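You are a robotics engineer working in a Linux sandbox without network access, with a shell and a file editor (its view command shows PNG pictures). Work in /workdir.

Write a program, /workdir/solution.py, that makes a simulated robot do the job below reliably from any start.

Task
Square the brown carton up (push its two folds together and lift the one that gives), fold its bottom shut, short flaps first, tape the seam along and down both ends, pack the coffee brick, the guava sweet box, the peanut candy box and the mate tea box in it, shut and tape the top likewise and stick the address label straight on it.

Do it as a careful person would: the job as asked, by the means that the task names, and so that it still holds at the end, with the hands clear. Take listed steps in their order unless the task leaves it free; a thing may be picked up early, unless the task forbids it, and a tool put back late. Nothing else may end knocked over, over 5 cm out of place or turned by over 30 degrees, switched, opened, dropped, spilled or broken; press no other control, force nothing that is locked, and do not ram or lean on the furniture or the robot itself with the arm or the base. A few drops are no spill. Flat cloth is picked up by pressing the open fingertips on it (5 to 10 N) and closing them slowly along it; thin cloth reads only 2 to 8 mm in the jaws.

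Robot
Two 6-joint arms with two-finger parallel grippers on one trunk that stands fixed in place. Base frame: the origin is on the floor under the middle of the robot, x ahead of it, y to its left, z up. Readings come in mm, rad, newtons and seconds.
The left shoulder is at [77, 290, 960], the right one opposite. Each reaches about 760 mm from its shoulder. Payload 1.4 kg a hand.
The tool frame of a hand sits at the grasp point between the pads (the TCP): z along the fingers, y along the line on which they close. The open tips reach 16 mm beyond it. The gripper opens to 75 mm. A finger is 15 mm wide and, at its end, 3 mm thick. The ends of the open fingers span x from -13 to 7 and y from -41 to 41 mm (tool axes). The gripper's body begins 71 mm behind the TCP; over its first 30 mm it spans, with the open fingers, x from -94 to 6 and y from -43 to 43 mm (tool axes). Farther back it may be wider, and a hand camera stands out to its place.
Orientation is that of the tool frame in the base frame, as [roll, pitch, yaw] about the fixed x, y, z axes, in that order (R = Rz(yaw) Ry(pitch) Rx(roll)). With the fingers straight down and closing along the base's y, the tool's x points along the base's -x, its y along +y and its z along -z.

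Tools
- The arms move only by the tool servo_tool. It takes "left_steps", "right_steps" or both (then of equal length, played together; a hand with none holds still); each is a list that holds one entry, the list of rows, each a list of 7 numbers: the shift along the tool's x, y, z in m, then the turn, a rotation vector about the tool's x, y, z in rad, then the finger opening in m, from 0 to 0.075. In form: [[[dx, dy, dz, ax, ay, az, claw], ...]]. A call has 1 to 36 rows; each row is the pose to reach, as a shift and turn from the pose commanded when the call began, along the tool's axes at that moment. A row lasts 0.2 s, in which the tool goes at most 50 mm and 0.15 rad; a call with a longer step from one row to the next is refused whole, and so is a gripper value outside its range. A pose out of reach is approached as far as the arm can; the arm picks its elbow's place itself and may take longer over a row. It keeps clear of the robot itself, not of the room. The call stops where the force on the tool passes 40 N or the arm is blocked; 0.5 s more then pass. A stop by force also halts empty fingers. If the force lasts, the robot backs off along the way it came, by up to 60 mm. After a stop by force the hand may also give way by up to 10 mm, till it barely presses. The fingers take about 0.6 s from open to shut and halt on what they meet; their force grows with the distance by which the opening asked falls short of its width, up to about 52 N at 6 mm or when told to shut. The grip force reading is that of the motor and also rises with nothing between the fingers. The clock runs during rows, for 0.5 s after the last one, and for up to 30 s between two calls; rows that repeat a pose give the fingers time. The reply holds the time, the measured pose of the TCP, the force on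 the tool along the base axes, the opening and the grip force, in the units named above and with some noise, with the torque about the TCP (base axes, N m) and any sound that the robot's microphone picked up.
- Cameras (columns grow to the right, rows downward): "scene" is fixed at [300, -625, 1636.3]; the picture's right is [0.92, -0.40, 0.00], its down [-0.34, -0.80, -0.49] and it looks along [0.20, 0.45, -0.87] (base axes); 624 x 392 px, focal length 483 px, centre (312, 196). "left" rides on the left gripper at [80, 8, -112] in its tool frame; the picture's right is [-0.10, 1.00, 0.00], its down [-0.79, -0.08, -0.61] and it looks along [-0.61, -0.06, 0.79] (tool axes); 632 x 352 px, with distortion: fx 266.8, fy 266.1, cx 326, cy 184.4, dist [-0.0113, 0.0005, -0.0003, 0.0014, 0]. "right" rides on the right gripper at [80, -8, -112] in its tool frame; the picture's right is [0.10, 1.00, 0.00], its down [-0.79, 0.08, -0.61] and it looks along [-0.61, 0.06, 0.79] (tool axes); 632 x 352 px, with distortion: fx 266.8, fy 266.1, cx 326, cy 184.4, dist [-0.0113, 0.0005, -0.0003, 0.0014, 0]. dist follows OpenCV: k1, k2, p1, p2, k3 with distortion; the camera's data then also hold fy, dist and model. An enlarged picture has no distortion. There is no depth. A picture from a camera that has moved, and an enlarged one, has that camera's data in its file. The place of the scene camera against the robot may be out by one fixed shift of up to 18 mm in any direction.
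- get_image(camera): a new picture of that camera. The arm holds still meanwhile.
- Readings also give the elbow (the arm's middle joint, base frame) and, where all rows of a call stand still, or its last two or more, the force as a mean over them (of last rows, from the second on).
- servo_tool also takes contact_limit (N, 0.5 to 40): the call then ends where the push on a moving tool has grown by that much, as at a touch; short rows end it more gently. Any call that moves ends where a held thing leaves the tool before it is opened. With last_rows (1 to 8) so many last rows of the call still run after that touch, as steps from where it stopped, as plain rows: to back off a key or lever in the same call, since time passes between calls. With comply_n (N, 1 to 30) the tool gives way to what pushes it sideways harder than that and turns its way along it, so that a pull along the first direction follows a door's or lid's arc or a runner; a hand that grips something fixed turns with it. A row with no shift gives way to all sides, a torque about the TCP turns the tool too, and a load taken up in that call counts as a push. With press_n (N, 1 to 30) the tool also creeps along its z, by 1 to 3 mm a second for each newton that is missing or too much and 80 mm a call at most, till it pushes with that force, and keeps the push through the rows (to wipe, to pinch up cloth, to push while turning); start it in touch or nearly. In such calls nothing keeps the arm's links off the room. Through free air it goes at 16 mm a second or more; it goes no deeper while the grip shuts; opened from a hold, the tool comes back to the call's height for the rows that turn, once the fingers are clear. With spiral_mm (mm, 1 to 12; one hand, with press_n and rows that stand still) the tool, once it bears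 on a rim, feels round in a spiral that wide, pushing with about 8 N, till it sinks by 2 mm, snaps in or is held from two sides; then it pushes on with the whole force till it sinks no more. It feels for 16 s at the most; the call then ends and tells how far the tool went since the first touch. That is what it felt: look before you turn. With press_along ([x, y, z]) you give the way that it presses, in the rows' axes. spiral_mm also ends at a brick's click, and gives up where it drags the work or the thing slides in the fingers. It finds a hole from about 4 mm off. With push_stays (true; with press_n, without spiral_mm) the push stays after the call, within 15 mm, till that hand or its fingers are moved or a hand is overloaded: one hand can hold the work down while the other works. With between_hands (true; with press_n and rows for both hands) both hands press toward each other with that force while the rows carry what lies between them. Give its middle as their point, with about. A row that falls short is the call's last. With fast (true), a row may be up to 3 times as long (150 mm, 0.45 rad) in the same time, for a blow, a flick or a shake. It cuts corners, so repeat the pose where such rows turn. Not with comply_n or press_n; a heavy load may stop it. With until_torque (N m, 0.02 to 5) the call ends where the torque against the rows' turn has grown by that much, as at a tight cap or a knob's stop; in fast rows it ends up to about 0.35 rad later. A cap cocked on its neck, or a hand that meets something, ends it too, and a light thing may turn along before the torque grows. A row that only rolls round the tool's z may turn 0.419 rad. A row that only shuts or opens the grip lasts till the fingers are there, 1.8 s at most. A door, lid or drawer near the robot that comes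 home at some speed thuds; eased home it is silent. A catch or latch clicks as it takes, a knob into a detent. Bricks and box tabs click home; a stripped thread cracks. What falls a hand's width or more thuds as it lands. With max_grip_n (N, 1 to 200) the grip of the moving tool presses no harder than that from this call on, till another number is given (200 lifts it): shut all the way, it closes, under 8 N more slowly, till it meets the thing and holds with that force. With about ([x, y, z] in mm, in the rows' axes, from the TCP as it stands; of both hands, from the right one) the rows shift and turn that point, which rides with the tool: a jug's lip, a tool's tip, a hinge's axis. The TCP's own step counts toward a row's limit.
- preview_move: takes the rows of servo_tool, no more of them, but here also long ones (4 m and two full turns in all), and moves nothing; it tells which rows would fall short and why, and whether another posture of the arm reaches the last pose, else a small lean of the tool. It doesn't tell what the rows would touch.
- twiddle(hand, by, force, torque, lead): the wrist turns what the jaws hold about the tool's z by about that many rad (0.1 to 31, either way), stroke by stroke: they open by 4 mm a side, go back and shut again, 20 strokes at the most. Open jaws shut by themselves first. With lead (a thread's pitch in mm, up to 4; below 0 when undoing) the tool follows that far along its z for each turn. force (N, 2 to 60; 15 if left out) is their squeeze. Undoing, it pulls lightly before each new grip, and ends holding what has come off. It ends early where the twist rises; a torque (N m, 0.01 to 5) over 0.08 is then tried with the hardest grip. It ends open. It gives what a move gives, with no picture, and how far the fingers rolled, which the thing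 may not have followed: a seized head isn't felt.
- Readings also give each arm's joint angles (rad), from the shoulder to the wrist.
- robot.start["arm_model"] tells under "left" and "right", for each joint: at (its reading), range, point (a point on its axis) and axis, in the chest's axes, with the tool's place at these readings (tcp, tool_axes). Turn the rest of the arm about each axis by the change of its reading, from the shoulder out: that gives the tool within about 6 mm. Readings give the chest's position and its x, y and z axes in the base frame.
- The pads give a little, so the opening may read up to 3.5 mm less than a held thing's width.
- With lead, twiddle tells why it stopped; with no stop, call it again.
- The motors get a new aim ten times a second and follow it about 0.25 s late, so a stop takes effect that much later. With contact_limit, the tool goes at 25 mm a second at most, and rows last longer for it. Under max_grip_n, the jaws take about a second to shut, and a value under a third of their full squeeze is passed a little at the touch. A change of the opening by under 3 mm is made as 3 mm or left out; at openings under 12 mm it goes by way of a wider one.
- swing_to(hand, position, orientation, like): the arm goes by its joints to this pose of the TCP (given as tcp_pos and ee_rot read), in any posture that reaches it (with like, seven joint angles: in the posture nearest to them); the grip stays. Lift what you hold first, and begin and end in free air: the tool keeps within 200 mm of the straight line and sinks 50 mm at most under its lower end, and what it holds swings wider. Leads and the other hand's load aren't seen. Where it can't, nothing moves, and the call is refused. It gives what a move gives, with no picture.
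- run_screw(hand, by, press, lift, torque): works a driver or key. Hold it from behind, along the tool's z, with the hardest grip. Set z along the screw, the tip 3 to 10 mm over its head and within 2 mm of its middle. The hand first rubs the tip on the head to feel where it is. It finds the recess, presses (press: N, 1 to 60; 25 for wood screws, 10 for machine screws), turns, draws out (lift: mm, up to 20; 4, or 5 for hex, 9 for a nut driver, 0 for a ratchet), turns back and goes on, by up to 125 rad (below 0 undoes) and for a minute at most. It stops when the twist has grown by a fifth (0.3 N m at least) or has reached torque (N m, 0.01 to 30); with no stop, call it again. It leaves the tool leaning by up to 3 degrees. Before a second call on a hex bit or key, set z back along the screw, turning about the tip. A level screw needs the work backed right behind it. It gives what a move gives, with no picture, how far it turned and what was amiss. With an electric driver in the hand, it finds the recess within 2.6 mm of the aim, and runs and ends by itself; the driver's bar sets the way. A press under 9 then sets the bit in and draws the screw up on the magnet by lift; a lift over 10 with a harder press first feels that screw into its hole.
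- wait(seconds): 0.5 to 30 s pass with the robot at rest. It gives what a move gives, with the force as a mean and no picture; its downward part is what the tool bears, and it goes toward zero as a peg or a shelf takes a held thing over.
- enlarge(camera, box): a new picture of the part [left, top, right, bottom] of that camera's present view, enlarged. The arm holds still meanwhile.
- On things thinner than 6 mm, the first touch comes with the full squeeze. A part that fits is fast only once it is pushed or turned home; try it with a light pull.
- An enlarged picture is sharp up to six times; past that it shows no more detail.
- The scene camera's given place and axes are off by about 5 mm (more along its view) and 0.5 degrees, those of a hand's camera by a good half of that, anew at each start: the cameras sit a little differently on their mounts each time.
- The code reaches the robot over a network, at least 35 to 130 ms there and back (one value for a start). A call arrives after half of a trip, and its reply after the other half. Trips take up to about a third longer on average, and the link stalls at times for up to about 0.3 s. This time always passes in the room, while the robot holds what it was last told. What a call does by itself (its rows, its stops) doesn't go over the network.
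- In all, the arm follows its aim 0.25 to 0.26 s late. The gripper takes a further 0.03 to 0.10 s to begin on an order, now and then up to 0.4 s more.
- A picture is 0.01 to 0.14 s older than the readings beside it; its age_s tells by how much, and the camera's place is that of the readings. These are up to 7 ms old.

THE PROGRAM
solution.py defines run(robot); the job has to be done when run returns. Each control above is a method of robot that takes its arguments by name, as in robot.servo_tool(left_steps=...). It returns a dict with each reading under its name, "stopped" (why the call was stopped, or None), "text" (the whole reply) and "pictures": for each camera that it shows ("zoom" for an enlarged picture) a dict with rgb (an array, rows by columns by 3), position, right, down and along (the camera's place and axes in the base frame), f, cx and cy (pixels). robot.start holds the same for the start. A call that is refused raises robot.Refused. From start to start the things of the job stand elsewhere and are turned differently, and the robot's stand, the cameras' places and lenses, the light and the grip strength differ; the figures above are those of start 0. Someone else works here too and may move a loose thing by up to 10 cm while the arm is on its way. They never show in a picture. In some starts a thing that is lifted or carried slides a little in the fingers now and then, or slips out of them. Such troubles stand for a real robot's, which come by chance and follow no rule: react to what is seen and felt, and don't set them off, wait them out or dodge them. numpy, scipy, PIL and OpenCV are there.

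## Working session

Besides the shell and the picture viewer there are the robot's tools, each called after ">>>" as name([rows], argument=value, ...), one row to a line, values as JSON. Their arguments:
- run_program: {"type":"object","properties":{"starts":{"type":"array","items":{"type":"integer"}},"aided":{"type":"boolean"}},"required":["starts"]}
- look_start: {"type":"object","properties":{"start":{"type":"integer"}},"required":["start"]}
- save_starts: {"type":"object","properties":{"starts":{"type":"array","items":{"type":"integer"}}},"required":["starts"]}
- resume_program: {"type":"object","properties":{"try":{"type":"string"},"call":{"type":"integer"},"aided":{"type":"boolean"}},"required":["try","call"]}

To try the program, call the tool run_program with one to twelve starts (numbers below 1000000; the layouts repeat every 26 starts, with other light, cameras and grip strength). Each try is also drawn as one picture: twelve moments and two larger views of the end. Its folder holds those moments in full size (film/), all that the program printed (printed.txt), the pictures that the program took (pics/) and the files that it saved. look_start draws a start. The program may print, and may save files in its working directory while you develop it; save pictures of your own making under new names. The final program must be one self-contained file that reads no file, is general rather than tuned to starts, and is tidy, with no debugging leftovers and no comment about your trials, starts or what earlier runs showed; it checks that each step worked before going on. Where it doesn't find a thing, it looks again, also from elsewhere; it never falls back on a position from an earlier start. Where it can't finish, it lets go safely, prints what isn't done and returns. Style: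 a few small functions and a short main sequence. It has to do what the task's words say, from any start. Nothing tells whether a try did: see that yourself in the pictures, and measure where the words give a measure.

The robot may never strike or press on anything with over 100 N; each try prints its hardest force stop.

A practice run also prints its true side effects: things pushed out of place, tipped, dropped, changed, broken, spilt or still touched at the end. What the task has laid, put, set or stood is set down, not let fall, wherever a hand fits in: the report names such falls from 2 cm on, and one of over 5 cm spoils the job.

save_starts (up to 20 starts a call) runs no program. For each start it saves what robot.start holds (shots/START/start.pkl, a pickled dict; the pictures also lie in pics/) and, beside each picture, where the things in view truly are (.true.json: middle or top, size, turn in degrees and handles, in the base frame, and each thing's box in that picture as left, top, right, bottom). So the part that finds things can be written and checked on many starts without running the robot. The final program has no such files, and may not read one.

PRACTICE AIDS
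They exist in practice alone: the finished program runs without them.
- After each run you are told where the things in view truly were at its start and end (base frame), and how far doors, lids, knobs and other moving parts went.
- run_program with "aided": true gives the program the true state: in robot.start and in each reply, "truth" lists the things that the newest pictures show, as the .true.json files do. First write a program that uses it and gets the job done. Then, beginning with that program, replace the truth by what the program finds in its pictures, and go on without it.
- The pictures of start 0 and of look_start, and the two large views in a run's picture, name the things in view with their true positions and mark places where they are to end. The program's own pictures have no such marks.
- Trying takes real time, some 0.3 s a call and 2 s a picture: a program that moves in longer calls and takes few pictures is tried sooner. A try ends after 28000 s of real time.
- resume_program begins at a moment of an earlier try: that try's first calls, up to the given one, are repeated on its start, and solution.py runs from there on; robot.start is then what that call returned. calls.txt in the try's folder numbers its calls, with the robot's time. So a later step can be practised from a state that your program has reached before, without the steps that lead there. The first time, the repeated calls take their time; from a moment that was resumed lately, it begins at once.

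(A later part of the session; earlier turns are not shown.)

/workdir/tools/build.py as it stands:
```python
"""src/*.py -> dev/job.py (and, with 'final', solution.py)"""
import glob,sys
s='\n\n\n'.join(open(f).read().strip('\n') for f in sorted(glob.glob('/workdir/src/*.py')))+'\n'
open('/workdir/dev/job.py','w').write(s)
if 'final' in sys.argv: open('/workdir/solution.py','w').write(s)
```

```bash
cd /workdir; cat src/m_pack.py; cat tools/d.sh; cat dev/shim.py
```

```text
# ---------------------------------------------------------------- packing

PITCH = 12  # of the hand in the carton, which lifts its camera over the flap
SLOTS = ((1, 40, 12), (-1, 40, 12), (1, -24, 0), (-1, -24, 0))  # the end, the way across, and the hand's lean


def box_grip(good, end, pitch):
    """Fingers on a box's long sides, the camera over one end."""
    return flat(0, 0, GOODS[good.name][2], 90 - 90 * end) @ tip_at((-14, 0, -16), aim(180, -pitch))


def grip_for(job, hand, good, frames, obstacles):
    """The most upright grip with which a hand has room at a box in these frames; None if there is none."""
    for pitch, end in product((12, 4, 20, -4) if hand == "right" else (0, 12, -12, 24, -24, -36), (1, -1)):
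        tools = [frame @ box_grip(good, end, pitch) for frame in frames]
        if job.ease(hand, tools + [pose(45 * Z) @ tool for tool in tools], obstacles, 65) > 3:
            return end, pitch


def take_box(job, hand, good, how):
    width = GOODS[good.name][1]
    take(job, hand, good, box_grip(good, *how), 72, width - 1, squeeze=12)
    job.go(hand, job.leant(hand, pose(50 * Z) @ job.goal[hand], 3), speed=100)


def free_places(job, good):
    """Places for a box on the tray's floor or on the table, those nearest to the right shoulder first."""
    tray = job.things["tray"]
    others, outline = job.obstacles(*SIDE, good, tray), good.shape()[0][0] + 0.0
    spots = sorted(product(range(300, 481, 20), range(-120, 141, 20)), key=lambda spot: norm(spot - shoulder("right")[:2]))
    for (x, y), yaw in product(spots, (135, 90, 0)):
        corners = np.abs(at(inv(tray.frame) @ flat(x, y, TABLE, yaw), outline))[:, :2] - (100, 85)
        on_tray, beside = corners.max() < -8, corners.min(0).max() > 14 and x > tray.frame[0, 3] - 50
        place = flat(x, y, TABLE + 4 * on_tray, yaw)
        if (on_tray or beside) and gap(skin(good.parts(place)), others) > 18:
            yield place


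def bring_near(job, good):
    """The left hand sets a box where the right one can take it. Tells whether there was such a place."""
    obstacles = job.obstacles(*SIDE, good, job.things["tray"])
    for place in free_places(job, good):
        if grip_for(job, "right", good, [place], obstacles):
            for turned in (place, place @ flat(0, 0, 0, 180)):
                if how := grip_for(job, "left", good, [good.frame, turned], obstacles):
                    job.park("right")
                    take_box(job, "left", good, how)
                    put_down(job, "left", turned, GOODS[good.name][1] + 16, above=45)
                    job.look(good)
                    return True
    return False


def put_in(job, good, how, slot):
    end, across, lean = slot
    carton, (_, width, height) = job.carton, GOODS[good.name]
    job.park("left")
    take_box(job, "right", good, how)
    spot = vec(44 * end, across, -47)
    tool = carton.frame @ pose(spot, rot(X, lean)) @ box_grip(good, end, PITCH)
    tool = pose((TABLE + 9 - min(part[..., 2].min() for part in good.parts(tool @ job.held["right"][1]))) * Z) @ tool
    inward = -carton.frame[:3, :3] @ (spot * (0.5, 0.5, 0))
    way = [job.raised("right", pose(inward) @ tool, 195), pose(90 * Z + inward / 2) @ tool, pose(45 * Z) @ tool]
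    job.travel("right", way[0])
    job.go("right", way[1:], speed=100)
    job.settle("right")
    job.go("right", tool, contact_limit=10)
    if job.read("right")[2, 3] > tool[2, 3] + 12:
        raise Missed(f"the {good.name} came down on something", good)
    job.let_go("right")
    job.grip("right", width + 9)
    job.go("right", way[::-1], speed=100)
    good.frame = carton.frame @ pose(spot)


def inside(carton, good):
    return all(np.abs(at(inv(carton.frame), good.middle())) < (85, 62, 35))


def pack(job):
    """Packs the goods in the order asked; one that no hand can get at waits till the others have made room."""
    goods, carton = [job.things[name] for name in GOODS], job.carton
    for _ in range(16):
        waiting = [good for good in goods if not inside(carton, good)]
        if not waiting:
            for name in GOODS:
                del job.things[name]
            return
        for good in waiting:
            try:
                if how := grip_for(job, "right", good, [good.frame], job.obstacles(*SIDE, good, job.things["tray"])):
                    put_in(job, good, how, SLOTS[len(goods) - len(waiting)])
                    if not job.glance(good, ["right"]):
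                        job.look(good)
                    job.look(carton, ["right"])
                elif not bring_near(job, good):
                    continue
            except Missed as miss:
                recover(job, miss)
            break
    raise Trouble("not all of the goods are in the carton")
#!/bin/bash
# d.sh STEPS START... : build, then dry runs on two processors
cd /workdir; python3 tools/build.py; s=$1; shift; echo "$@" | tr ' ' '\n' | xargs -P2 -I{} python3 tools/dry.py $s {}
"""Development harness round job.Job: log, truth in place of vision, checkpoints, saved looks, dry checks."""
import copy,hashlib,io,os,pickle,re,sys,time,traceback
os.environ.setdefault('OPENBLAS_NUM_THREADS','1')
import job
from job import *
from PIL import Image
cv2.setNumThreads(1)
np.set_printoptions(precision=1,suppress=True,linewidth=190)
DRY=[]; OPT=dict(truth=True,cache=True,keep=True); G=[None]
def log(*a):
    with open('log.txt','a') as f: print(*a,file=f)
job.print=lambda *a:(log('PRINT',*a),print(*a))
def I(v): return '('+','.join('%d'%round(x) for x in np.ravel(v))+')'
def corners(xs,ys,zs): return np.array([(x,y,z) for x in xs for y in ys for z in zs],float)
NAMES={'tape gun':'red tape gun','tray':'pantry tray','feeder':'label feeder','label':'address label'}
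def true_state(thing,T):
    """frame (and angles) of a thing by the truth; None if it isn't listed"""
    if thing.name=='carton':
        if 'brown carton' not in T: return None
        c=T['brown carton']; t=c['tilt']; w=T['right wall']['now'] if 'right wall' in T else thing.angles['corner']; flip=thing.other_end>45
        now=lambda k,d:T[k]['now'] if k in T else d
        up=T['front bottom flap']['pivot'][2]>c['centre'][2] if 'front bottom flap' in T else not flip
        pitch=90-(t if up else -t)+(180 if flip else 0)
        R=rot(Z,c['yaw'])@rot(X,pitch); r=np.radians(w); k=-1 if flip else 1
        A=dict(zip(WALLS,('back','right','front','left') if flip else ('front','right','back','left')))
        A={a:now(b+(' top flap' if flip else ' bottom flap'),thing.angles[a]) for a,b in A.items()}; A['corner']=180-w if flip else w
        return pose(vec(*c['centre'])+R@vec(75*np.cos(r),k*(1.75+75*np.sin(r)),0),R),A
    t=T.get(NAMES.get(thing.name,thing.name))
    if t is None: return None
    yaw=t['yaw']+(90 if thing.name in('label','feeder') else 0)
    if thing.name=='label' and t['centre'][2]>830 and thing.frame is not None: yaw=thing.yaw()+wrap(yaw-thing.yaw(),180)
    return flat(*t['centre'][:2],t['centre'][2]-t['size'][2]/2,yaw),None
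def tell(thing,st=None):
    f,A=st or (thing.frame,getattr(thing,'angles',None))
    return f'{thing.name.split()[0]} {I(f[:3,3])} y{heading(f[:3,0]):.0f} t{np.degrees(np.arccos(np.clip(f[2,2],-1,1))):.0f}'+(' '+' '.join(f'{k[0]}{v:.0f}' for k,v in A.items()) if A else '')
def pack_view(v):
    v=copy.copy(v); v.rgb=cv2.imencode('.png',v.rgb)[1]; v.free=cv2.imencode('.png',v.free)[1]; return v
def unpack_view(v):
    v=copy.copy(v); v.rgb=cv2.imdecode(v.rgb,-1); v.free=cv2.imdecode(v.free,-1); return v
real_fit,real_find=job.fit,job.find_things
def dev_fit(thing,views,others,*a,**k):
    g=G[0]
    if DRY: return True
    T={k:t for k,t in g.truth.items() if t['n']>=g.n-len(views)+1}; st=true_state(thing,T); g.k+=1; prior=tell(thing)
    if OPT['keep']: pickle.dump(dict(thing=thing,others=others,views=[pack_view(v) for v in views],true=st,truth=T,where=g.where(3),n=g.n,args=(a,k),hands={h:(g.read(h),g.width(h)) for h in SIDE}),open(f'look{g.k:03d}.pkl','wb'))
    if OPT['truth']:
        ok=st is not None
        if ok:
            thing.frame=st[0]
            if st[1]: thing.angles.update(st[1])
        log(f'[{g.n} t={g.now["time_s"]:.0f}] L{g.k}',g.where(2),tell(thing) if ok else 'NOT SEEN','| was',prior.split(' y')[0].split()[-1])
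    else:
        t=time.time(); ok=real_fit(thing,views,others,*a,**k)
        log(f'[{g.n} t={g.now["time_s"]:.0f}] L{g.k}',g.where(2),tell(thing) if ok else 'NOT SEEN',*(['| true',tell(thing,st).split(' ',1)[1]] if st else []),'%.0fs'%(time.time()-t))
    return ok
job.fit=dev_fit
class Dev(job.Job):
    def __init__(s,robot,ck=None):
        s.n=0; s.k=0; s.truth={}; s.mem={}; G[0]=s
        if ck: s.__dict__.update(pickle.load(open(ck,'rb'))); s.robot=robot; s.now=robot.start
        else: super().__init__(robot)
        s.take(robot.start)
    def take(s,r):
        for t in r.get('truth',[]) or []: s.truth[t['name'].replace('brown carton ','')]=dict(t,n=s.n)
    def call(s,name,**a):
        r=super().call(name,**a); s.n+=1; s.take(r); s.sounds=getattr(s,'sounds',[])+r.get('heard','').replace(',',' ').split()
        for line in r['text'].split('\n'):
            if name not in('get_image','enlarge') and line and not re.match(r"(stops so far|heard: (rip|snap)|time_s|left_|right_|chest|(left|right) joints allow)",line): log('  #',s.n,s.where(),line[:170])
        return r
    def play(s,ways,jaws=None,hold=0,**o):
        for h,w in ways.items():
            m=[s.room(h,T) for T in w]
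            if min(m)<(OPT.get('room',3) if DRY else -0.5):
                q=s.motors_for(h,w[int(np.argmin(m))]); log('!! reach',s.where(),h,'%.0f'%min(m),'joint',1+np.minimum(q-LOWEST,HIGHEST-q).argmin(),'row',int(np.argmin(m)),'/',len(m))
        if DRY: s.near(ways,jaws or {})
        s.sounds=[]
        try: return super().play(ways,jaws,hold,**o)
        finally:
            if not DRY:
                t=f'{s.n} t{s.now["time_s"]:.0f} {s.where(1)}'
                for h,w in ways.items(): r=s.read(h); t+=f' |{h[0]} {I(at(r,TIP))} e{I(at(r,TIP)-at(w[-1],TIP))} F{I(s.force(h))} w{s.width(h):.0f}'
                if 'right' in s.held and s.held['right'][0] is s.gun and s.gun.frame[2,3]>850: t+=s.roller(OPT.get('gun'))
                with open('trace.txt','a') as f: print(t,''.join(w[0] for w in s.sounds),file=f)
    def roller(s,box=None):
        t=f' roller {I(at(inv(seam(s.carton))@s.gun.frame,ROLLER))}'
        if box:
            v=s.photo('scene',box); Image.fromarray(v.rgb).save(f'v{s.n:03d}.png'); G_=s.truth['red tape gun']; st=true_state(s.carton,s.truth); L=inv(st[0]@flat(0,0,54,180))
            c=at(L,G_['centre']); d=unit(c-at(L,G_['handles'][0])); y=unit(np.cross(Y,d)); x,y=[np.cos(.179)*d-np.sin(.179)*y,np.sin(.179)*d+np.cos(.179)*y]
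            t+=f' true {I(c+141*x-50*y)} lean {np.degrees(np.arctan2(x[0],-x[2])):.0f} ax {I(57*(L@s.gun.frame)[[0,2],2])} cart {I(at(inv(seam(s.carton)),st[0][:3,3])[:2])} {heading(st[0][:3,0])-s.carton.yaw():.0f}'
        return t
    def where(s,k=2): return '>'.join(f.name+(f':{f.lineno}' if i==k-1 else '') for i,f in enumerate([f for f in traceback.extract_stack() if f.filename.endswith('job.py') and f.name not in ('play','move','go','shift','grip','swing','settle','persist','call','glance','look','travel','<lambda>','run','act','roll','hover','gun_at')][-k:]))
    def near(s,ways,jaws):
        n=len(next(iter(ways.values()))); W={h:ways.get(h,[s.goal[h]]*n) for h in SIDE}; J={h:jaws.get(h,s.jaw[h]) for h in SIDE}; out=[]
        rows=sorted(set([*range(n-1,-1,-2)])); B={h:[s.body(h,W[h][i],J[h]) for i in (rows if h in ways else [0])] for h in SIDE}
        if len(ways)==2: d=min(gap(a,cKDTree(b)) for a,b in zip(*B.values()))
        else: d=gap(np.vstack(B[next(iter(ways))]),cKDTree(B[other(next(iter(ways)))][0]))
        if d<8: out.append(f'hands {d:.0f}')
        loads=[t for t,_ in s.held.values()]; moving='travel' in [f.name for f in traceback.extract_stack()]
        for h in ways:
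            P=np.vstack(B[h])
            if moving and P[:,2].min()<TABLE+5: out.append(f'{h} table {P[:,2].min()-TABLE:.0f}')
            for k,c in [(t.name,skin(t.parts(),7)) for t in s.things.values() if t not in loads and t.frame is not None and (moving or t is not s.carton)]+[('stand',STAND),('card',s.clutter)]:
                if len(c) and (d:=gap(P,cKDTree(c)))<5.5 and not (not moving and k in (*GOODS,'tape gun','label','tray') and re.search('take|put_|stick|dab',s.where(3))): out.append(f'{h} {k} {d:.0f}')
        if out: log('!! near',s.where(),'(travel)'*moving,*out)
    def save(s,name):
        if DRY: return
        pickle.dump({k:v for k,v in s.__dict__.items() if k!='robot'},open(f'ck_{name}.pkl','wb')); log(f'CK {name} call {s.n}')
    def st(s,tag='',hands=SIDE):
        t=f'[{s.n}] {tag}'
        for h in hands:
            r=s.read(h); c=s.goal[h]; t+=f' |{h[0]} {I(at(r,TIP))} e{I(at(r,TIP)-at(c,TIP))} F{I(s.force(h))} w{s.width(h):.0f}'
        log(t)
def aided_ready(g):
    """survey and calibration (cached by start), things by the truth"""
    key='/workdir/cal/K'+hashlib.md5(str([g.robot.start[h+'_tcp_pos'] for h in SIDE]).encode()+g.robot.start['pictures']['scene']['rgb'][:4].tobytes()*0).hexdigest()[:8]+'.pkl'
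    if DRY:
        for h in SIDE: g.swing(h,parked(h))
        g.overview=View(g.robot.start['pictures']['scene'],'scene')
    elif OPT['cache'] and os.path.exists(key):
        for h in SIDE: g.anchor(h); g.swing(h,parked(h))
        d=pickle.load(open(key,'rb')); g.truth=d.pop('truth'); g.__dict__.update(d)
        for h in SIDE: g.goal[h]=g.tool_at(h,g.aimed[h])
    else:
        V=survey(g); x,n=calibrate(g,V); g.overview=V[0]; log('cal',x[:6],x[15:21],int(n.sum()))
        pickle.dump({k:getattr(g,k) for k in('zero','base','mount','overview','truth','clutter')},open(key,'wb'))
        pickle.dump(dict(views=[pack_view(v) for v in V],truth=g.truth,clutter=g.clutter),open('survey.pkl','wb'))
    for t in g.things.values():
        st=true_state(t,g.truth); t.frame=st[0]
    g.gun_home=g.gun.frame
    if not len(g.clutter): g.clutter=skin([block((0,60),(-260,200),(740,1000))],25)+vec(g.label.frame[0,3]+180,-200,0)
def runner(robot,steps=None,ck=None,main=None):
    g=Dev(robot,ck); t=time.time()
    try:
        for i in steps if steps is not None else ():
            if DRY: log('>>',i)
            (aided_ready if i==0 and OPT['truth'] else STEPS[i][1])(g); g.save(str(i))
        if main: main(g)
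    except Exception: log(traceback.format_exc()[-700:])
    log('real %.0f s, sim %.0f s, %d calls'%(time.time()-t,g.now['time_s'],g.n))
```

```bash
cd /workdir; cat src/a_geometry.py src/b_arm.py src/c_view.py src/d_rig.py
```

```text
from functools import lru_cache
from itertools import product

import cv2
import numpy as np
from scipy.linalg import block_diag
from scipy.sparse import coo_matrix
from scipy.sparse.csgraph import connected_components
from scipy.spatial import cKDTree
from scipy.spatial.transform import Rotation

# ---------------------------------------------------------------- geometry (mm, degrees; joints in rad)

X, Y, Z = np.eye(3)
DOWN = np.diag([-1.0, 1, -1])
TIP = np.array([0.0, 0, 16])
TABLE = 740.0


class Trouble(Exception):
    """A step that could not be done."""


def vec(*values):
    return np.array(values, float)


def norm(v):
    return np.linalg.norm(v, axis=-1)


def unit(v):
    return np.asarray(v, float) / np.maximum(norm(v), 1e-12)[..., None]


def spun(vector):
    return cv2.Rodrigues(np.array(vector, float))[0]


def rot(axis, degrees):
    return spun(unit(axis) * np.radians(degrees))


def rotvec(turn):
    return Rotation.from_matrix(turn[:3, :3]).as_rotvec()


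def pose(place=(0, 0, 0), turn=None):
    frame = np.eye(4)
    frame[:3, 3] = place
    if turn is not None:
        frame[:3, :3] = turn[:3, :3]
    return frame


def flat(x, y, z, yaw):
    return pose((x, y, z), rot(Z, yaw))


def inv(frame):
    return pose(-frame[:3, :3].T @ frame[:3, 3], frame[:3, :3].T)


def at(frame, points):
    return np.asarray(points, float) @ frame[:3, :3].T + frame[:3, 3]


def heading(v):
    return np.degrees(np.arctan2(v[1], v[0]))


def wrap(degrees, period=360):
    return (degrees + period / 2) % period - period / 2


def axes(z, x):
    """The turn whose z axis is z and whose x axis lies nearest to x."""
    y = unit(np.cross(z, x))
    return np.column_stack([np.cross(y, unit(z)), y, unit(z)])


def blend(a, b, share):
    return pose(a[:3, 3] + share * (b[:3, 3] - a[:3, 3]), a[:3, :3] @ spun(share * rotvec(inv(a) @ b)))


def apart(a, b):
    """The distance and the angle between two frames."""
    return norm(a[:3, 3] - b[:3, 3]), np.degrees(norm(rotvec(inv(a) @ b)))


def aim(toward, tilt=0.0, roll=0.0):
    """Fingers down, then tilted so that they point toward a heading, and rolled about themselves."""
    return rot(Z, toward) @ rot(Y, -tilt) @ DOWN @ rot(Z, roll)


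def tip_at(place, turn, tip=TIP):
    return pose(np.asarray(place, float) - turn[:3, :3] @ tip, turn)


def prism(outline, zs):
    """A convex solid, as two rings of corners."""
    return np.array([[(x, y, z) for x, y in outline] for z in zs], float)


def block(xs, ys, zs):
    return prism([(xs[0], ys[0]), (xs[1], ys[0]), (xs[1], ys[1]), (xs[0], ys[1])], zs)


def drum(x, y, radius, zs):
    return prism([(x + radius * np.cos(a), y + radius * np.sin(a)) for a in np.arange(20) * np.pi / 10], zs)


def skin(solids, step=10):
    """Points all over the faces of solids."""
    points = []
    for low, high in solids:
        faces = [(low[i - 1], low[i], high[i - 1], high[i]) for i in range(len(low))]
        faces += [(ring[i], ring[i + 1], ring[-1 - i], ring[-2 - i]) for ring in (low, high) for i in range(len(low) // 2 - 1)]
        for a, b, c, d in faces:
            count = int(max(norm(b - a), norm(d - c)) / step) + 2
            rows = int(max(norm(c - a), norm(d - b)) / step) + 2
            points.append(np.linspace(np.linspace(a, b, count), np.linspace(c, d, count), rows).reshape(-1, 3))
    return np.vstack(points)
# ---------------------------------------------------------------- the arms

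SIDE = {"left": 1.0, "right": -1.0}
LOWEST = vec(-2.57, -1.52, 0.36, -1.52, 0.05, -2.04)
HIGHEST = vec(3.0, 2.04, 3.04, 1.52, 3.09, 2.04)
WRIST = vec(-44, 0, -166.3)
STIFFNESS = vec(330, 300, 300, 15.5, 14, 9.5)  # N m per rad
FRICTION = np.radians([0.05, 0.25, 0.25, 0.9, 0.9, 0.9])  # how far each joint stays behind its aim
GIVE = np.radians([0.06, 0.06, 0.02, 0.45, 0.65, 0.5])  # per N m, beyond what the motors read


def shoulder(hand):
    return vec(60, 300 * SIDE[hand], 960)


def links(hand, joints):
    """The frames of the six joints and of the tool."""
    s, q = SIDE[hand], np.degrees(joints)
    frames = [pose(shoulder(hand), rot(Z, -s * q[0]))]
    for place, turn in (((20, 0, 0), rot(Y, q[1])), ((0, 0, 264), rot(Y, q[2] - 90)),
                        ((245, 0, 60), rot(Y, q[3] - 90)), ((0, 0, -74), rot(X, s * (q[4] - 90))),
                        ((0, 0, 0), rot(Z, s * q[5])), (WRIST, DOWN)):
        frames.append(frames[-1] @ pose(place, turn))
    return frames


def fk(hand, joints):
    return links(hand, joints)[-1]


def ik(hand, tool):
    """The joint angles for a tool pose, elbow up; a pose that is too far gives a stretched arm."""
    s, wrist = SIDE[hand], at(tool, WRIST) - shoulder(hand)
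    turn = rot(Z, -heading(wrist)) @ tool[:3, :3] @ DOWN
    pitch = np.arctan2(turn[0, 2], turn[2, 2])
    out, up = norm(wrist[:2]) - 20 + 74 * np.sin(pitch), wrist[2] + 74 * np.cos(pitch)
    upper, fore = 264, np.hypot(245, 60)
    bend = np.arccos(np.clip((out ** 2 + up ** 2 - upper ** 2 - fore ** 2) / (2 * upper * fore), -1, 1))
    lift = np.arctan2(out, up) - np.arctan2(fore * np.sin(bend), upper + fore * np.cos(bend))
    elbow = bend + np.arctan2(60, 245)
    return vec(-s * np.radians(heading(wrist)), lift, elbow, pitch - lift - elbow + np.pi,
               np.pi / 2 - s * np.arcsin(np.clip(turn[1, 2], -1, 1)), s * np.arctan2(turn[1, 0], turn[1, 1]))


def jacobian(hand, joints, point):
    """How far a point that rides with the tool shifts with each joint."""
    s, frames = SIDE[hand], links(hand, joints)
    return np.column_stack([np.cross(frame[:3, :3] @ axis, point - frame[:3, 3])
                            for frame, axis in zip(frames, (-s * Z, Y, Y, Y, s * X, s * Z))])


def sag(hand, joints):
    """How far the hand's weight bends the joints unseen."""
    return -0.009 * GIVE * jacobian(hand, joints, at(fk(hand, joints), (-30, 0, -100)))[2]


def loaded(hand, tool, force, point=TIP):
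    """The pose to ask for so that the soft arm, with its tool held at a pose, pushes with this force."""
    joints = ik(hand, tool)
    return fk(hand, joints + jacobian(hand, joints, at(tool, point)).T @ force / 1000 / STIFFNESS)


def arm_solids(hand, jaw):
    """The arm's solids, each with the number of the link that carries it."""
    side = 8 * SIDE[hand]
    fingers = [np.vstack([block((back, 6), sorted((k * jaw / 2, k * (jaw / 2 + thick))), (z,))
                          for z, back, thick in ((-58, -72, 21), (16, -5, 3.5))]) for k in (-1, 1)]
    tool = fingers + [block((-94, 6), (-44, 44), (-101, -66)), drum(-44, 0, 36, (-200, -101)),
                      block((6, 92), (side - 14, side + 14), (-128, -102))]
    return [(6, solid) for solid in tool] + [
        (3, block((-38, 38), (-38, 38), (-74, 35))), (3, at(pose((0, 0, -74), rot(Y, 90)), drum(0, 0, 30, (30, 90)))),
        (2, block((-40, 250), (-34, 34), (21, 89))), (1, block((-55, 55), (-55, 55), (0, 300)))]


@lru_cache(maxsize=None)
def arm_skin(hand, jaw):
    return [(link, skin([solid], 10 if link > 2 else 20)) for link, solid in arm_solids(hand, jaw)]


def arm_at(hand, tool, parts):
    frames = links(hand, ik(hand, tool))
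    return [at(frames[link], part) for link, part in parts]
# ---------------------------------------------------------------- pictures

class View:
    """A picture without distortion, with its camera's pose and a mask of what the robot doesn't hide."""

    def __init__(self, picture, camera):
        self.camera = camera
        self.lens = np.array([[picture["f"], 0, picture["cx"] - 0.5],
                              [0, picture.get("fy", picture["f"]), picture["cy"] - 0.5], [0, 0, 1]])
        self.rgb = np.ascontiguousarray(picture["rgb"])
        self.free = np.ones(self.rgb.shape[:2], np.uint8)
        if "dist" in picture:
            self.rgb, self.free = (cv2.undistort(image, self.lens, np.array(picture["dist"], float))
                                   for image in (self.rgb, self.free))
        self.frame = pose(picture["position"], axes(picture["along"], picture["right"]))

    def pixels(self, points):
        seen = at(inv(self.frame), points) @ self.lens.T
        return seen[..., :2] / np.maximum(seen[..., 2:], 1e-3)

    def rays(self, pixels):
        """The directions of pixels, in the camera's axes."""
        return unit(np.insert(np.reshape(pixels, (-1, 2)), 2, 1.0, axis=1) @ np.linalg.inv(self.lens).T)

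    def hide(self, parts):
        for part in (np.vstack(part) for part in parts):
            points = np.concatenate([part + share * (part[:, None] - part) for share in (0, 0.2, 0.5)]).reshape(-1, 3)
            points = points[at(inv(self.frame), points)[:, 2] > 35]
            if len(points):
                cv2.fillConvexPoly(self.free, cv2.convexHull(self.pixels(points).astype(np.int32)), 0)
        self.free = cv2.erode(self.free, np.ones((7, 7), np.uint8))
# ---------------------------------------------------------------- moving

class Rig:
    """Moves the arms and takes pictures. Its poses are true ones: the joints' errors are taken out."""

    def __init__(self, robot):
        self.robot, self.now, self.heard = robot, robot.start, []
        self.zero, self.lead, self.trim = ({hand: np.zeros(6) for hand in SIDE} for _ in range(3))
        self.base = {hand: np.zeros(3) for hand in SIDE}
        self.mount = {camera: np.eye(4) for camera in (*SIDE, "scene")}
        self.jaw = {hand: self.width(hand) for hand in SIDE}
        self.weight = {hand: (0, TIP) for hand in SIDE}  # of what the hand carries, and where in its frame
        self.sent, self.aimed, self.goal = {}, {}, {}
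        for hand in SIDE:
            self.forget(hand)
        self.bracket = {hand: inv(self.sent[hand]) @ View(robot.start["pictures"][hand], hand).frame for hand in SIDE}

    def call(self, name, **args):
        reply = getattr(self.robot, name)(**args)
        if "time_s" in reply:
            self.now = reply
            self.heard += reply.get("heard", "").replace(",", " ").split()
        return reply

    def motors(self, hand):
        turn = Rotation.from_euler("xyz", self.now[hand + "_ee_rot"]).as_matrix()
        return ik(hand, pose(self.now[hand + "_tcp_pos"], turn))

    def tool_at(self, hand, motors):
        return pose(self.base[hand]) @ fk(hand, motors + self.zero[hand] + sag(hand, motors))

    def motors_for(self, hand, tool):
        motors = ik(hand, pose(-self.base[hand]) @ tool) - self.zero[hand]
        return motors - sag(hand, motors)

    def read(self, hand):
        return self.tool_at(hand, self.motors(hand))

    def force(self, hand):
        return np.array(self.now.get(hand + "_mean force", self.now[hand + "_wrist_force"]), float)

    def width(self, hand):
        return self.now[hand + "_grip_width"]

    def forget(self, hand):
        """Takes the arm's present place for its aim, as the robot does after a stop."""
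        self.aimed[hand], self.goal[hand] = self.motors(hand), self.read(hand)
        self.sent[hand] = fk(hand, self.aimed[hand])
        self.lead[hand], self.trim[hand] = np.zeros(6), np.zeros(6)

    def anchor(self, hand):
        """Sends an absolute pose once, so that the rows, which are relative, start from a known one."""
        tool = self.sent[hand]
        try:
            self.call("swing_to", hand=hand, position=list(tool[:3, 3]),
                      orientation=list(Rotation.from_matrix(tool[:3, :3]).as_euler("xyz")))
        except self.robot.Refused:
            self.forget(hand)

    def room(self, hand, tool):
        """How many degrees the joint nearest to its end has left at this pose."""
        joints = self.motors_for(hand, tool)
        return np.degrees(min((joints - LOWEST).min(), (HIGHEST - joints).min()))

    def leant(self, hand, tool, room=8.0):
        """The pose, leant away from the shoulder about its fingertips as little as it takes to reach it."""
        tip = at(tool, TIP)
        tools = [tip_at(tip, rot(np.cross(tip - shoulder(hand), Z), lean) @ tool[:3, :3]) for lean in range(0, 70, 2)]
        return max(tools, key=lambda other: min(self.room(hand, other), room))

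    def drive(self, hand, tool):
        """The pose to send for a true one; each joint is led by its friction in the way that it goes."""
        weight, middle = self.weight[hand]
        joints = np.clip(self.motors_for(hand, loaded(hand, tool, weight * Z, middle)) + self.trim[hand], LOWEST, HIGHEST)
        self.lead[hand] = np.clip(self.lead[hand] + 3 * (joints - self.aimed[hand]), -FRICTION, FRICTION)
        self.aimed[hand] = joints
        return fk(hand, np.clip(joints + self.lead[hand], LOWEST, HIGHEST))

    def play(self, ways, jaws=None, hold=0, **options):
        """Sends a row for each pose in the hands' ways. Tells whether all of them were done."""
        jaws = {hand: float(np.clip((jaws or {}).get(hand, self.jaw[hand]), 0, 75)) for hand in ways}
        rows = [{hand: self.sent[hand] for hand in ways}]
        for tools in zip(*ways.values()):
            last, row = rows[-1], {hand: self.drive(hand, tool) for hand, tool in zip(ways, tools)}
            count = int(max(max(apart(last[hand], row[hand]) / vec(48, 8.3)) for hand in ways)) + 1
            rows += [{hand: blend(last[hand], row[hand], (i + 1) / count) for hand in ways} for i in range(count)]
        rows += rows[-1:] * hold
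        self.jaw.update(jaws)
        for first in range(1, len(rows), 36):
            part, steps = rows[first:first + 36], {}
            for hand in ways:
                shifts = [inv(self.sent[hand]) @ row[hand] for row in part]
                steps[hand + "_steps"] = [[[*(t[:3, 3] / 1000), *rotvec(t), jaws[hand] / 1000] for t in shifts]]
            reply = self.call("servo_tool", **steps, **options)
            self.sent.update(part[-1])
            if reply["stopped"] or "out of reach" in reply["text"]:
                for hand in ways:
                    self.forget(hand)
                return False
        self.goal.update({hand: way[-1] for hand, way in ways.items()})
        return True

    def move(self, ways, speed=150.0, spin=40.0, **options):
        """Straight moves through each hand's waypoints, both hands in step."""
        ways = {hand: [self.goal[hand], *np.reshape(way, (-1, 4, 4))] for hand, way in ways.items()}
        rows = {hand: [] for hand in ways}
        for k in range(1, min(len(way) for way in ways.values())):
            seconds = max(max(apart(way[k - 1], way[k]) / vec(speed, spin)) for way in ways.values())
            count = int(seconds / 0.2 + 0.9) or 1
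            for hand, way in ways.items():
                rows[hand] += [blend(way[k - 1], way[k], (i + 1) / count) for i in range(count)]
        return self.play(rows, **options)

    def go(self, hand, way, jaw=None, **options):
        return self.move({hand: way}, jaws=None if jaw is None else {hand: jaw}, **options)

    def shift(self, hand, by, **options):
        return self.go(hand, pose(by) @ self.goal[hand], **options)

    def grip(self, hand, jaw, **options):
        """Shuts or opens the fingers; gives the opening that they come to."""
        self.go(hand, self.goal[hand], jaw, hold=1, **options)
        return self.width(hand)

    def joint_way(self, hand, start, end):
        """The poses, a row apart, that follow a start on the straight way of the joints."""
        ends = self.motors_for(hand, start), self.motors_for(hand, end)
        way = [fk(hand, motors) for motors in np.linspace(*ends, 9)]
        count = int(8 * max(max(apart(a, b) / vec(44, 7.5)) for a, b in zip(way, way[1:]))) + 2
        return [self.tool_at(hand, motors) for motors in np.linspace(*ends, count)[1:-1]] + [end]

    def swing(self, hand, tool, jaw=None, **options):
        self.trim[hand] = np.zeros(6)
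        return self.play({hand: self.joint_way(hand, self.goal[hand], tool)}, None if jaw is None else {hand: jaw}, **options)

    def settle(self, hand, point=TIP):
        """In free air, takes out what a point of the tool is still off its goal."""
        for _ in range(2):
            if norm(at(self.read(hand), point) - at(self.goal[hand], point)) > 3.5:
                lacking = 0.8 * (self.motors_for(hand, self.goal[hand]) - self.motors(hand))
                self.trim[hand] += lacking
                self.aimed[hand] += 0.7 * lacking
                self.play({hand: [self.goal[hand]]}, hold=1)

    def photo(self, camera, box=None):
        reply = self.call("enlarge", camera=camera, box=box) if box else self.call("get_image", camera=camera)
        view = View(next(iter(reply["pictures"].values())), camera)
        view.told = view.frame
        if camera in SIDE:
            view.joints = ik(camera, view.told @ inv(self.bracket[camera]))
        view.frame = self.camera_pose(view)
        view.hide([part for hand in SIDE for part in arm_at(hand, self.read(hand), arm_solids(hand, self.width(hand)))])
        return view

    def camera_pose(self, view):
        if view.camera not in SIDE:
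            return view.told @ self.mount["scene"]
        return self.tool_at(view.camera, view.joints) @ self.bracket[view.camera] @ self.mount[view.camera]
```

```bash
cd /workdir; cat src/f_things.py src/g_find.py src/h_job.py src/i_handle.py src/z_main.py
```

```text
# ---------------------------------------------------------------- the things

BOARD, FLAP = 3.5, 76.0
WALLS = ("near", "right", "far", "left")
GOODS = {"coffee brick": (75, 48, 40), "guava sweet box": (75, 50, 34), "peanut candy box": (72, 46, 38),
         "mate tea box": (70, 50, 40)}
ROLLER = vec(141, -50, 29)  # in the tape gun's frame
LABEL = vec(100, 70)


class Thing:
    """Solids in a frame whose origin lies in the middle of their underside."""

    def __init__(self, name, solids, weight=0.0):
        self.name, self.solids, self.weight, self.frame = name, solids, weight, None

    def shape(self):
        return self.solids

    def parts(self, frame=None):
        return [at(self.frame if frame is None else frame, solid) for solid in self.shape()]

    def middle(self):
        corners = np.vstack([np.vstack(part) for part in self.parts()])
        return (corners.min(0) + corners.max(0)) / 2

    def yaw(self):
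        return heading(self.frame[:3, 0])


class Carton(Thing):
    """Its frame lies amid the walls: x from left to right, z toward the end whose flaps are worked on."""

    def __init__(self):
        super().__init__("carton", None, 0.6)
        self.angles = dict.fromkeys(WALLS, 0.0) | {"corner": 2.0}  # of these flaps, and between the walls
        self.other_end = 0.0  # the angle of the other flaps

    def hinge(self, wall):
        """The frame at the upper edge of a wall, inside: x along it, y inward."""
        ways = [200 * X, 150 * rot(Z, self.angles["corner"]) @ X]
        ways += [-way for way in ways]
        k = WALLS.index(wall)
        return pose(ways[k - 1] / 2 + (47 if k % 2 else 50.5) * Z, axes(Z, ways[k]))

    def flap(self, wall, angle=None):
        """The frame of a flap on the table: z from its hinge to its edge."""
        return self.frame @ self.hinge(wall) @ pose(turn=rot(X, -(self.angles[wall] if angle is None else angle)))

    def shape(self):
        solids = []
        for wall, half, free in zip(WALLS, (100, 75) * 2, (100, 71.5) * 2):
            hinge, flap = self.hinge(wall), block((-free, free), (-BOARD, 0), (0, FLAP))
            high = hinge[2, 3]
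            solids += [at(hinge, block((-half, half), (-BOARD, 0), (-2 * high, 0))),
                       at(hinge @ pose(turn=rot(X, -self.angles[wall])), flap),
                       at(hinge @ pose(-2 * high * Z, rot(Y, 180) @ rot(X, -self.other_end)), flap)]
        return solids

    def placed(self, x, y, yaw, pitch=0.0, up=0.0):
        """Its frame on the table, or up above it; with a pitch of 90 it lies, its open end to the robot."""
        turn = rot(Z, yaw) @ rot(X, pitch)
        return pose((x, y, TABLE + up - min((solid @ turn[2]).min() for solid in self.shape())), turn)


def make_things():
    gun = [drum(33, 8, 55, (4, 54)), drum(33, 8, 37, (54, 58)), block((-153, -24), (-28, -6), (10, 48)),
           drum(*ROLLER[:2], 12.5, (4, 54))]
    things = [Carton(), Thing("tape gun", gun, 5.0), Thing("tray", [block((-100, 100), (-85, 85), (0, 12))]),
              Thing("feeder", [block((-59, 59), (-60, 60), (0, 75))]),
              Thing("label", [block((-50, 50), (-35, 35), (0, 0.3))])]
    things += [Thing(name, [block((-a / 2, a / 2), (-b / 2, b / 2), (0, c))], 1.5) for name, (a, b, c) in GOODS.items()]
    return {thing.name: thing for thing in things}
# ---------------------------------------------------------------- finding things

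def find_things(job):
    raise NotImplementedError


def fit(thing, views, others, wide=False):
    raise NotImplementedError
# ---------------------------------------------------------------- the robot among the things

STAND = skin([block((-100, 135), (-450, 450), (700, 885))], 25)
SIGHT = unit(vec(-0.42, 0, 0.9))  # where a hand's camera sees best, in the tool's axes


class Missed(Trouble):
    """A grip or a push that failed, and may be tried again once the thing has been found anew."""

    def __init__(self, text, thing=None):
        super().__init__(text)
        self.thing = thing


class Job(Rig):
    """The rig, with what it knows of the things on the table."""

    def __init__(self, robot):
        super().__init__(robot)
        self.things, self.clutter, self.held = make_things(), np.zeros((0, 3)), {}
        self.carton, self.gun, self.label = (self.things[name] for name in ("carton", "tape gun", "label"))

    def play(self, ways, jaws=None, hold=0, **options):
        done = super().play(ways, jaws, hold, **options)
        for hand, (thing, grip) in list(self.held.items()):
            thing.frame = self.read(hand) @ grip
            if hand in ways and not done and "left the tool" in self.now["text"]:
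                self.let_go(hand)
                raise Missed(f"the {thing.name} slipped out of the fingers", thing)
        return done

    def hold(self, hand, thing):
        self.held[hand] = (thing, inv(self.read(hand)) @ thing.frame)
        self.weight[hand] = (thing.weight, at(inv(self.read(hand)), thing.middle()))

    def let_go(self, hand):
        self.held.pop(hand, None)
        self.weight[hand] = (0, TIP)

    def carrying(self, hand, frame):
        """The tool's pose for the held thing to lie in this frame."""
        return frame @ inv(self.held[hand][1])

    def body(self, hand, tool, jaw=None):
        """Points all over an arm and its load."""
        parts = arm_skin(hand, 5 * round((self.jaw[hand] if jaw is None else jaw) / 5))
        if hand in self.held:
            thing, grip = self.held[hand]
            parts = parts + [(6, skin(thing.parts(grip), 15))]
        return np.vstack(arm_at(hand, tool, parts))

    def obstacles(self, *but):
        """All but these things and hands, for measuring gaps."""
        loads = [thing for thing, _ in self.held.values()]
        things = [thing for thing in self.things.values() if thing not in (*but, *loads) and thing.frame is not None]
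        arms = [self.body(hand, self.read(hand)) for hand in SIDE if hand not in but]
        return cKDTree(np.vstack([STAND, self.clutter, *arms, *(skin(thing.parts()) for thing in things)]))

    def ease(self, hand, tools, obstacles, jaw=None, enough=10.0):
        """The least of the joints' room (degrees) and half the gap to obstacles (mm) at these poses."""
        least = min(enough, *(self.room(hand, tool) for tool in tools))
        return min(least, *(gap(self.body(hand, tool, jaw), obstacles) / 2 - 2 for tool in tools)) if least > 0 else least

    def raised(self, hand, tool, by):
        return self.leant(hand, pose(by * Z) @ tool)

    def route(self, hand, tool, jaw):
        """The stops of a way to a pose that is clear of things."""
        obstacles, widest, start = self.obstacles(hand), max(self.jaw[hand], jaw or 0), self.goal[hand]

        @lru_cache(maxsize=None)
        def leg(a, b):
            tools = self.joint_way(hand, stops[a], stops[b])
            clouds = (self.body(hand, tool, self.jaw[hand] if a == 0 else widest) for tool in tools)
            return min(min(gap(cloud, obstacles), cloud[:, 2].min() - TABLE + 5) for cloud in clouds)

        stops = [start, tool, tip_at((330, 340 * SIDE[hand], 1050), aim(0, 35))]
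        stops += [self.raised(hand, end @ pose(-back * Z), up) for end in (start, tool) for back, up in ((0, 70), (70, 30), (30, 160))]
        choices = [[()] + [(k,) for k in group if self.room(hand, stops[k]) > 2] for group in ((2,), (3, 4, 5), (6, 7, 8))]
        routes = [(0, *first, *middle, *last, 1) for middle, first, last in product(*choices)]
        enough = min(22, leg(0, 0) - 3, leg(1, 1) - 3)
        route = best(sorted(routes, key=len), lambda route: min(map(leg, route, route[1:])), enough)
        return [stops[k] for k in route[1:]]

    def travel(self, hand, tool, jaw=None):
        """Goes to a pose through free air."""
        for _ in range(3):
            *stops, _ = self.route(hand, tool, jaw)
            if all(self.swing(hand, stop, jaw if k else None) for k, stop in enumerate(stops)) and self.swing(hand, tool, jaw, hold=2):
                return
            self.go(hand, self.raised(hand, self.goal[hand], 40), speed=60)
        raise Trouble(f"the {hand} arm is stopped on its way")

    def park(self, *hands):
        for hand in hands:
            if apart(self.goal[hand], parked(hand))[0] > 20:
                self.travel(hand, parked(hand), 75)

    def watching(self, hand, thing, turn=0):
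        """A pose from which a hand's camera has a good view of a thing."""
        s, middle, obstacles = SIDE[hand], thing.middle(), self.obstacles(hand)
        distance = 210 + max(norm(part - middle).max() for part in thing.parts())
        eye, tools = self.bracket[hand][:3, 3], []
        for way, steep, spin in product((115, 135, 95, 155, 180), (50, 65), range(0, 360, 30)):
            sight = -rot(Z, s * (way + turn)) @ rot(Y, -steep) @ X
            tools.append(tip_at(middle - distance * sight, axes(sight, rot(sight, spin) @ Z) @ axes(SIGHT, X).T, eye))
        return best(tools, lambda tool: self.ease(hand, [tool], obstacles, 75, 15), 15)

    def glance(self, thing, hands=SIDE):
        """Finds a thing anew from where the cameras are."""
        views = [self.photo(hand) for hand in hands] + self.scene_photos(thing)
        return fit(thing, views, [other for other in self.things.values() if other is not thing])

    def scene_photos(self, thing):
        spots = self.overview.pixels(np.vstack([np.vstack(part) for part in thing.parts()]))
        size = self.overview.free.shape[::-1]
        low, high = np.clip([spots.min(0) - 35, spots.max(0) + 35], 0, size).astype(int).tolist()
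        return [self.photo("scene", low + high)] if min(np.subtract(high, low)) > 60 else []

    def look(self, thing, hands=None):
        """Finds a thing anew, with the hands drawn back to see it; from elsewhere too if need be."""
        if not hands:
            hands = SIDE if thing is self.carton else ["left" if thing.frame[1, 3] > -150 else "right"]
            self.park(*(hand for hand in SIDE if hand not in hands))
        for turn in (0, 40, -30):
            for hand in hands:
                self.travel(hand, self.watching(hand, thing, turn), 75)
            if self.glance(thing, hands):
                return
        raise Trouble(f"the {thing.name} can't be found")


def gap(points, obstacles):
    return min(obstacles.query(points, distance_upper_bound=40)[0].min(), 40)


def best(choices, score, enough=np.inf):
    """The first choice whose score is enough, or else the one with the highest."""
    scored = []
    for choice in choices:
        scored.append((score(choice), choice))
        if scored[-1][0] >= enough:
            break
    return max(scored, key=lambda pair: pair[0])[1]
# ---------------------------------------------------------------- taking and putting

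HANDLE = vec(-50, -17, 27)  # where the gun is gripped: ahead to move it, reversed to tape with it
AHEAD, REVERSED = [pose(HANDLE, aim(0, tilt)) for tilt in (0, 12, 24, 36)], pose(HANDLE, aim(180, -15))


def persist(job, thing, done, act, tries=3):
    """Acts, and looks at what came of it, till the thing is as it should be."""
    for _ in range(tries):
        if done():
            return
        try:
            act()
        except Missed as miss:
            recover(job, miss, thing)
        job.look(thing)
    if not done():
        raise Trouble(f"the {thing.name} didn't come right in {tries} tries")


def recover(job, miss, but=None):
    print(f"Once more, as {miss}.")
    withdraw(job)
    if miss.thing not in (None, but):
        job.look(miss.thing)


def withdraw(job):
    """Opens the hands and draws them back."""
    for hand in (hand for hand in SIDE if not near_to(job.goal[hand], parked(hand), 20, 10)):
        job.let_go(hand)
        job.forget(hand)
        job.grip(hand, min(job.width(hand) + 16, 75))
        job.go(hand, job.raised(hand, job.goal[hand] @ pose(-45 * Z), 15), speed=80)


def take(job, hand, thing, grip, jaw, width, squeeze=200, way_in=55 * Z):
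    """Takes a loose thing by a grip that is given in its frame."""
    first = thing.frame
    for _ in range(3):
        seen = thing.frame
        job.travel(hand, job.leant(hand, pose(way_in) @ seen @ grip, 3), jaw)
        if not job.glance(thing, [hand]) or not near_to(first, thing.frame, 30, 12):
            raise Missed(f"the {thing.name} is no longer where it was", thing)
        if near_to(seen, thing.frame, 12, 8):
            break
    tool = thing.frame @ grip
    job.go(hand, pose(0.7 * way_in) @ tool, speed=60)
    job.settle(hand)
    if not job.go(hand, tool, contact_limit=12) or not -5 < job.grip(hand, 0, max_grip_n=squeeze) - width < 9:
        raise Missed(f"the fingers didn't get hold of the {thing.name}", thing)
    off = inv(job.read(hand)) @ tool
    thing.frame = job.read(hand) @ pose(off[:3, 3] * (1, 0, 1), spun(rotvec(off) * Y)) @ inv(grip)
    job.hold(hand, thing)


def put_down(job, hand, frame, jaw, above=30):
    tool = job.carrying(hand, frame)
    job.travel(hand, pose(above * Z) @ tool)
    job.settle(hand)
    job.go(hand, pose(4 * Z) @ tool, speed=60)
    job.let_go(hand)
    job.go(hand, tool, speed=20)
    job.grip(hand, jaw)
    job.go(hand, job.raised(hand, tool, 60))


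def near_to(frame, other, distance, angle):
    return all(np.less(apart(frame, other), (distance, angle)))


def move_gun(job, place):
    def act():
        grip = best(AHEAD, lambda grip: min(job.room("right", pose(30 * Z) @ frame @ grip) for frame in (job.gun.frame, place)), 6)
        take(job, "right", job.gun, grip, 60, 21)
        job.shift("right", 30 * Z, speed=80)
        put_down(job, "right", place, 60)

    persist(job, job.gun, lambda: near_to(job.gun.frame, place, 18, 8), act, 4)
# ---------------------------------------------------------------- the job

def get_ready(job):
    views = survey(job)
    calibrate(job, views)
    job.overview = views[0]
    find_things(job, views)
    job.gun_home = job.gun.frame


def shut_bottom(job):
    set_upright(job)
    fold_flaps(job)


def put_gun_back(job):
    move_gun(job, job.gun_home)


STEPS = (("find the things", get_ready), ("square the carton up", square_up), ("fold its bottom shut", shut_bottom),
         ("tape its bottom", tape), ("turn it over", turn_over), ("pack the goods", pack), ("fold its top shut", fold_flaps),
         ("tape its top", tape), ("stick the label on", label_carton), ("put the tape gun back", put_gun_back))


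def run(robot):
    job = Job(robot)
    for number, (_, step) in enumerate(STEPS):
        try:
            step(job)
        except Trouble as trouble:
            print(f"Stopped, as {trouble}. Not done:", ", ".join(words for words, _ in STEPS[number:]))
            withdraw(job)
            break
    job.park(*SIDE)
```

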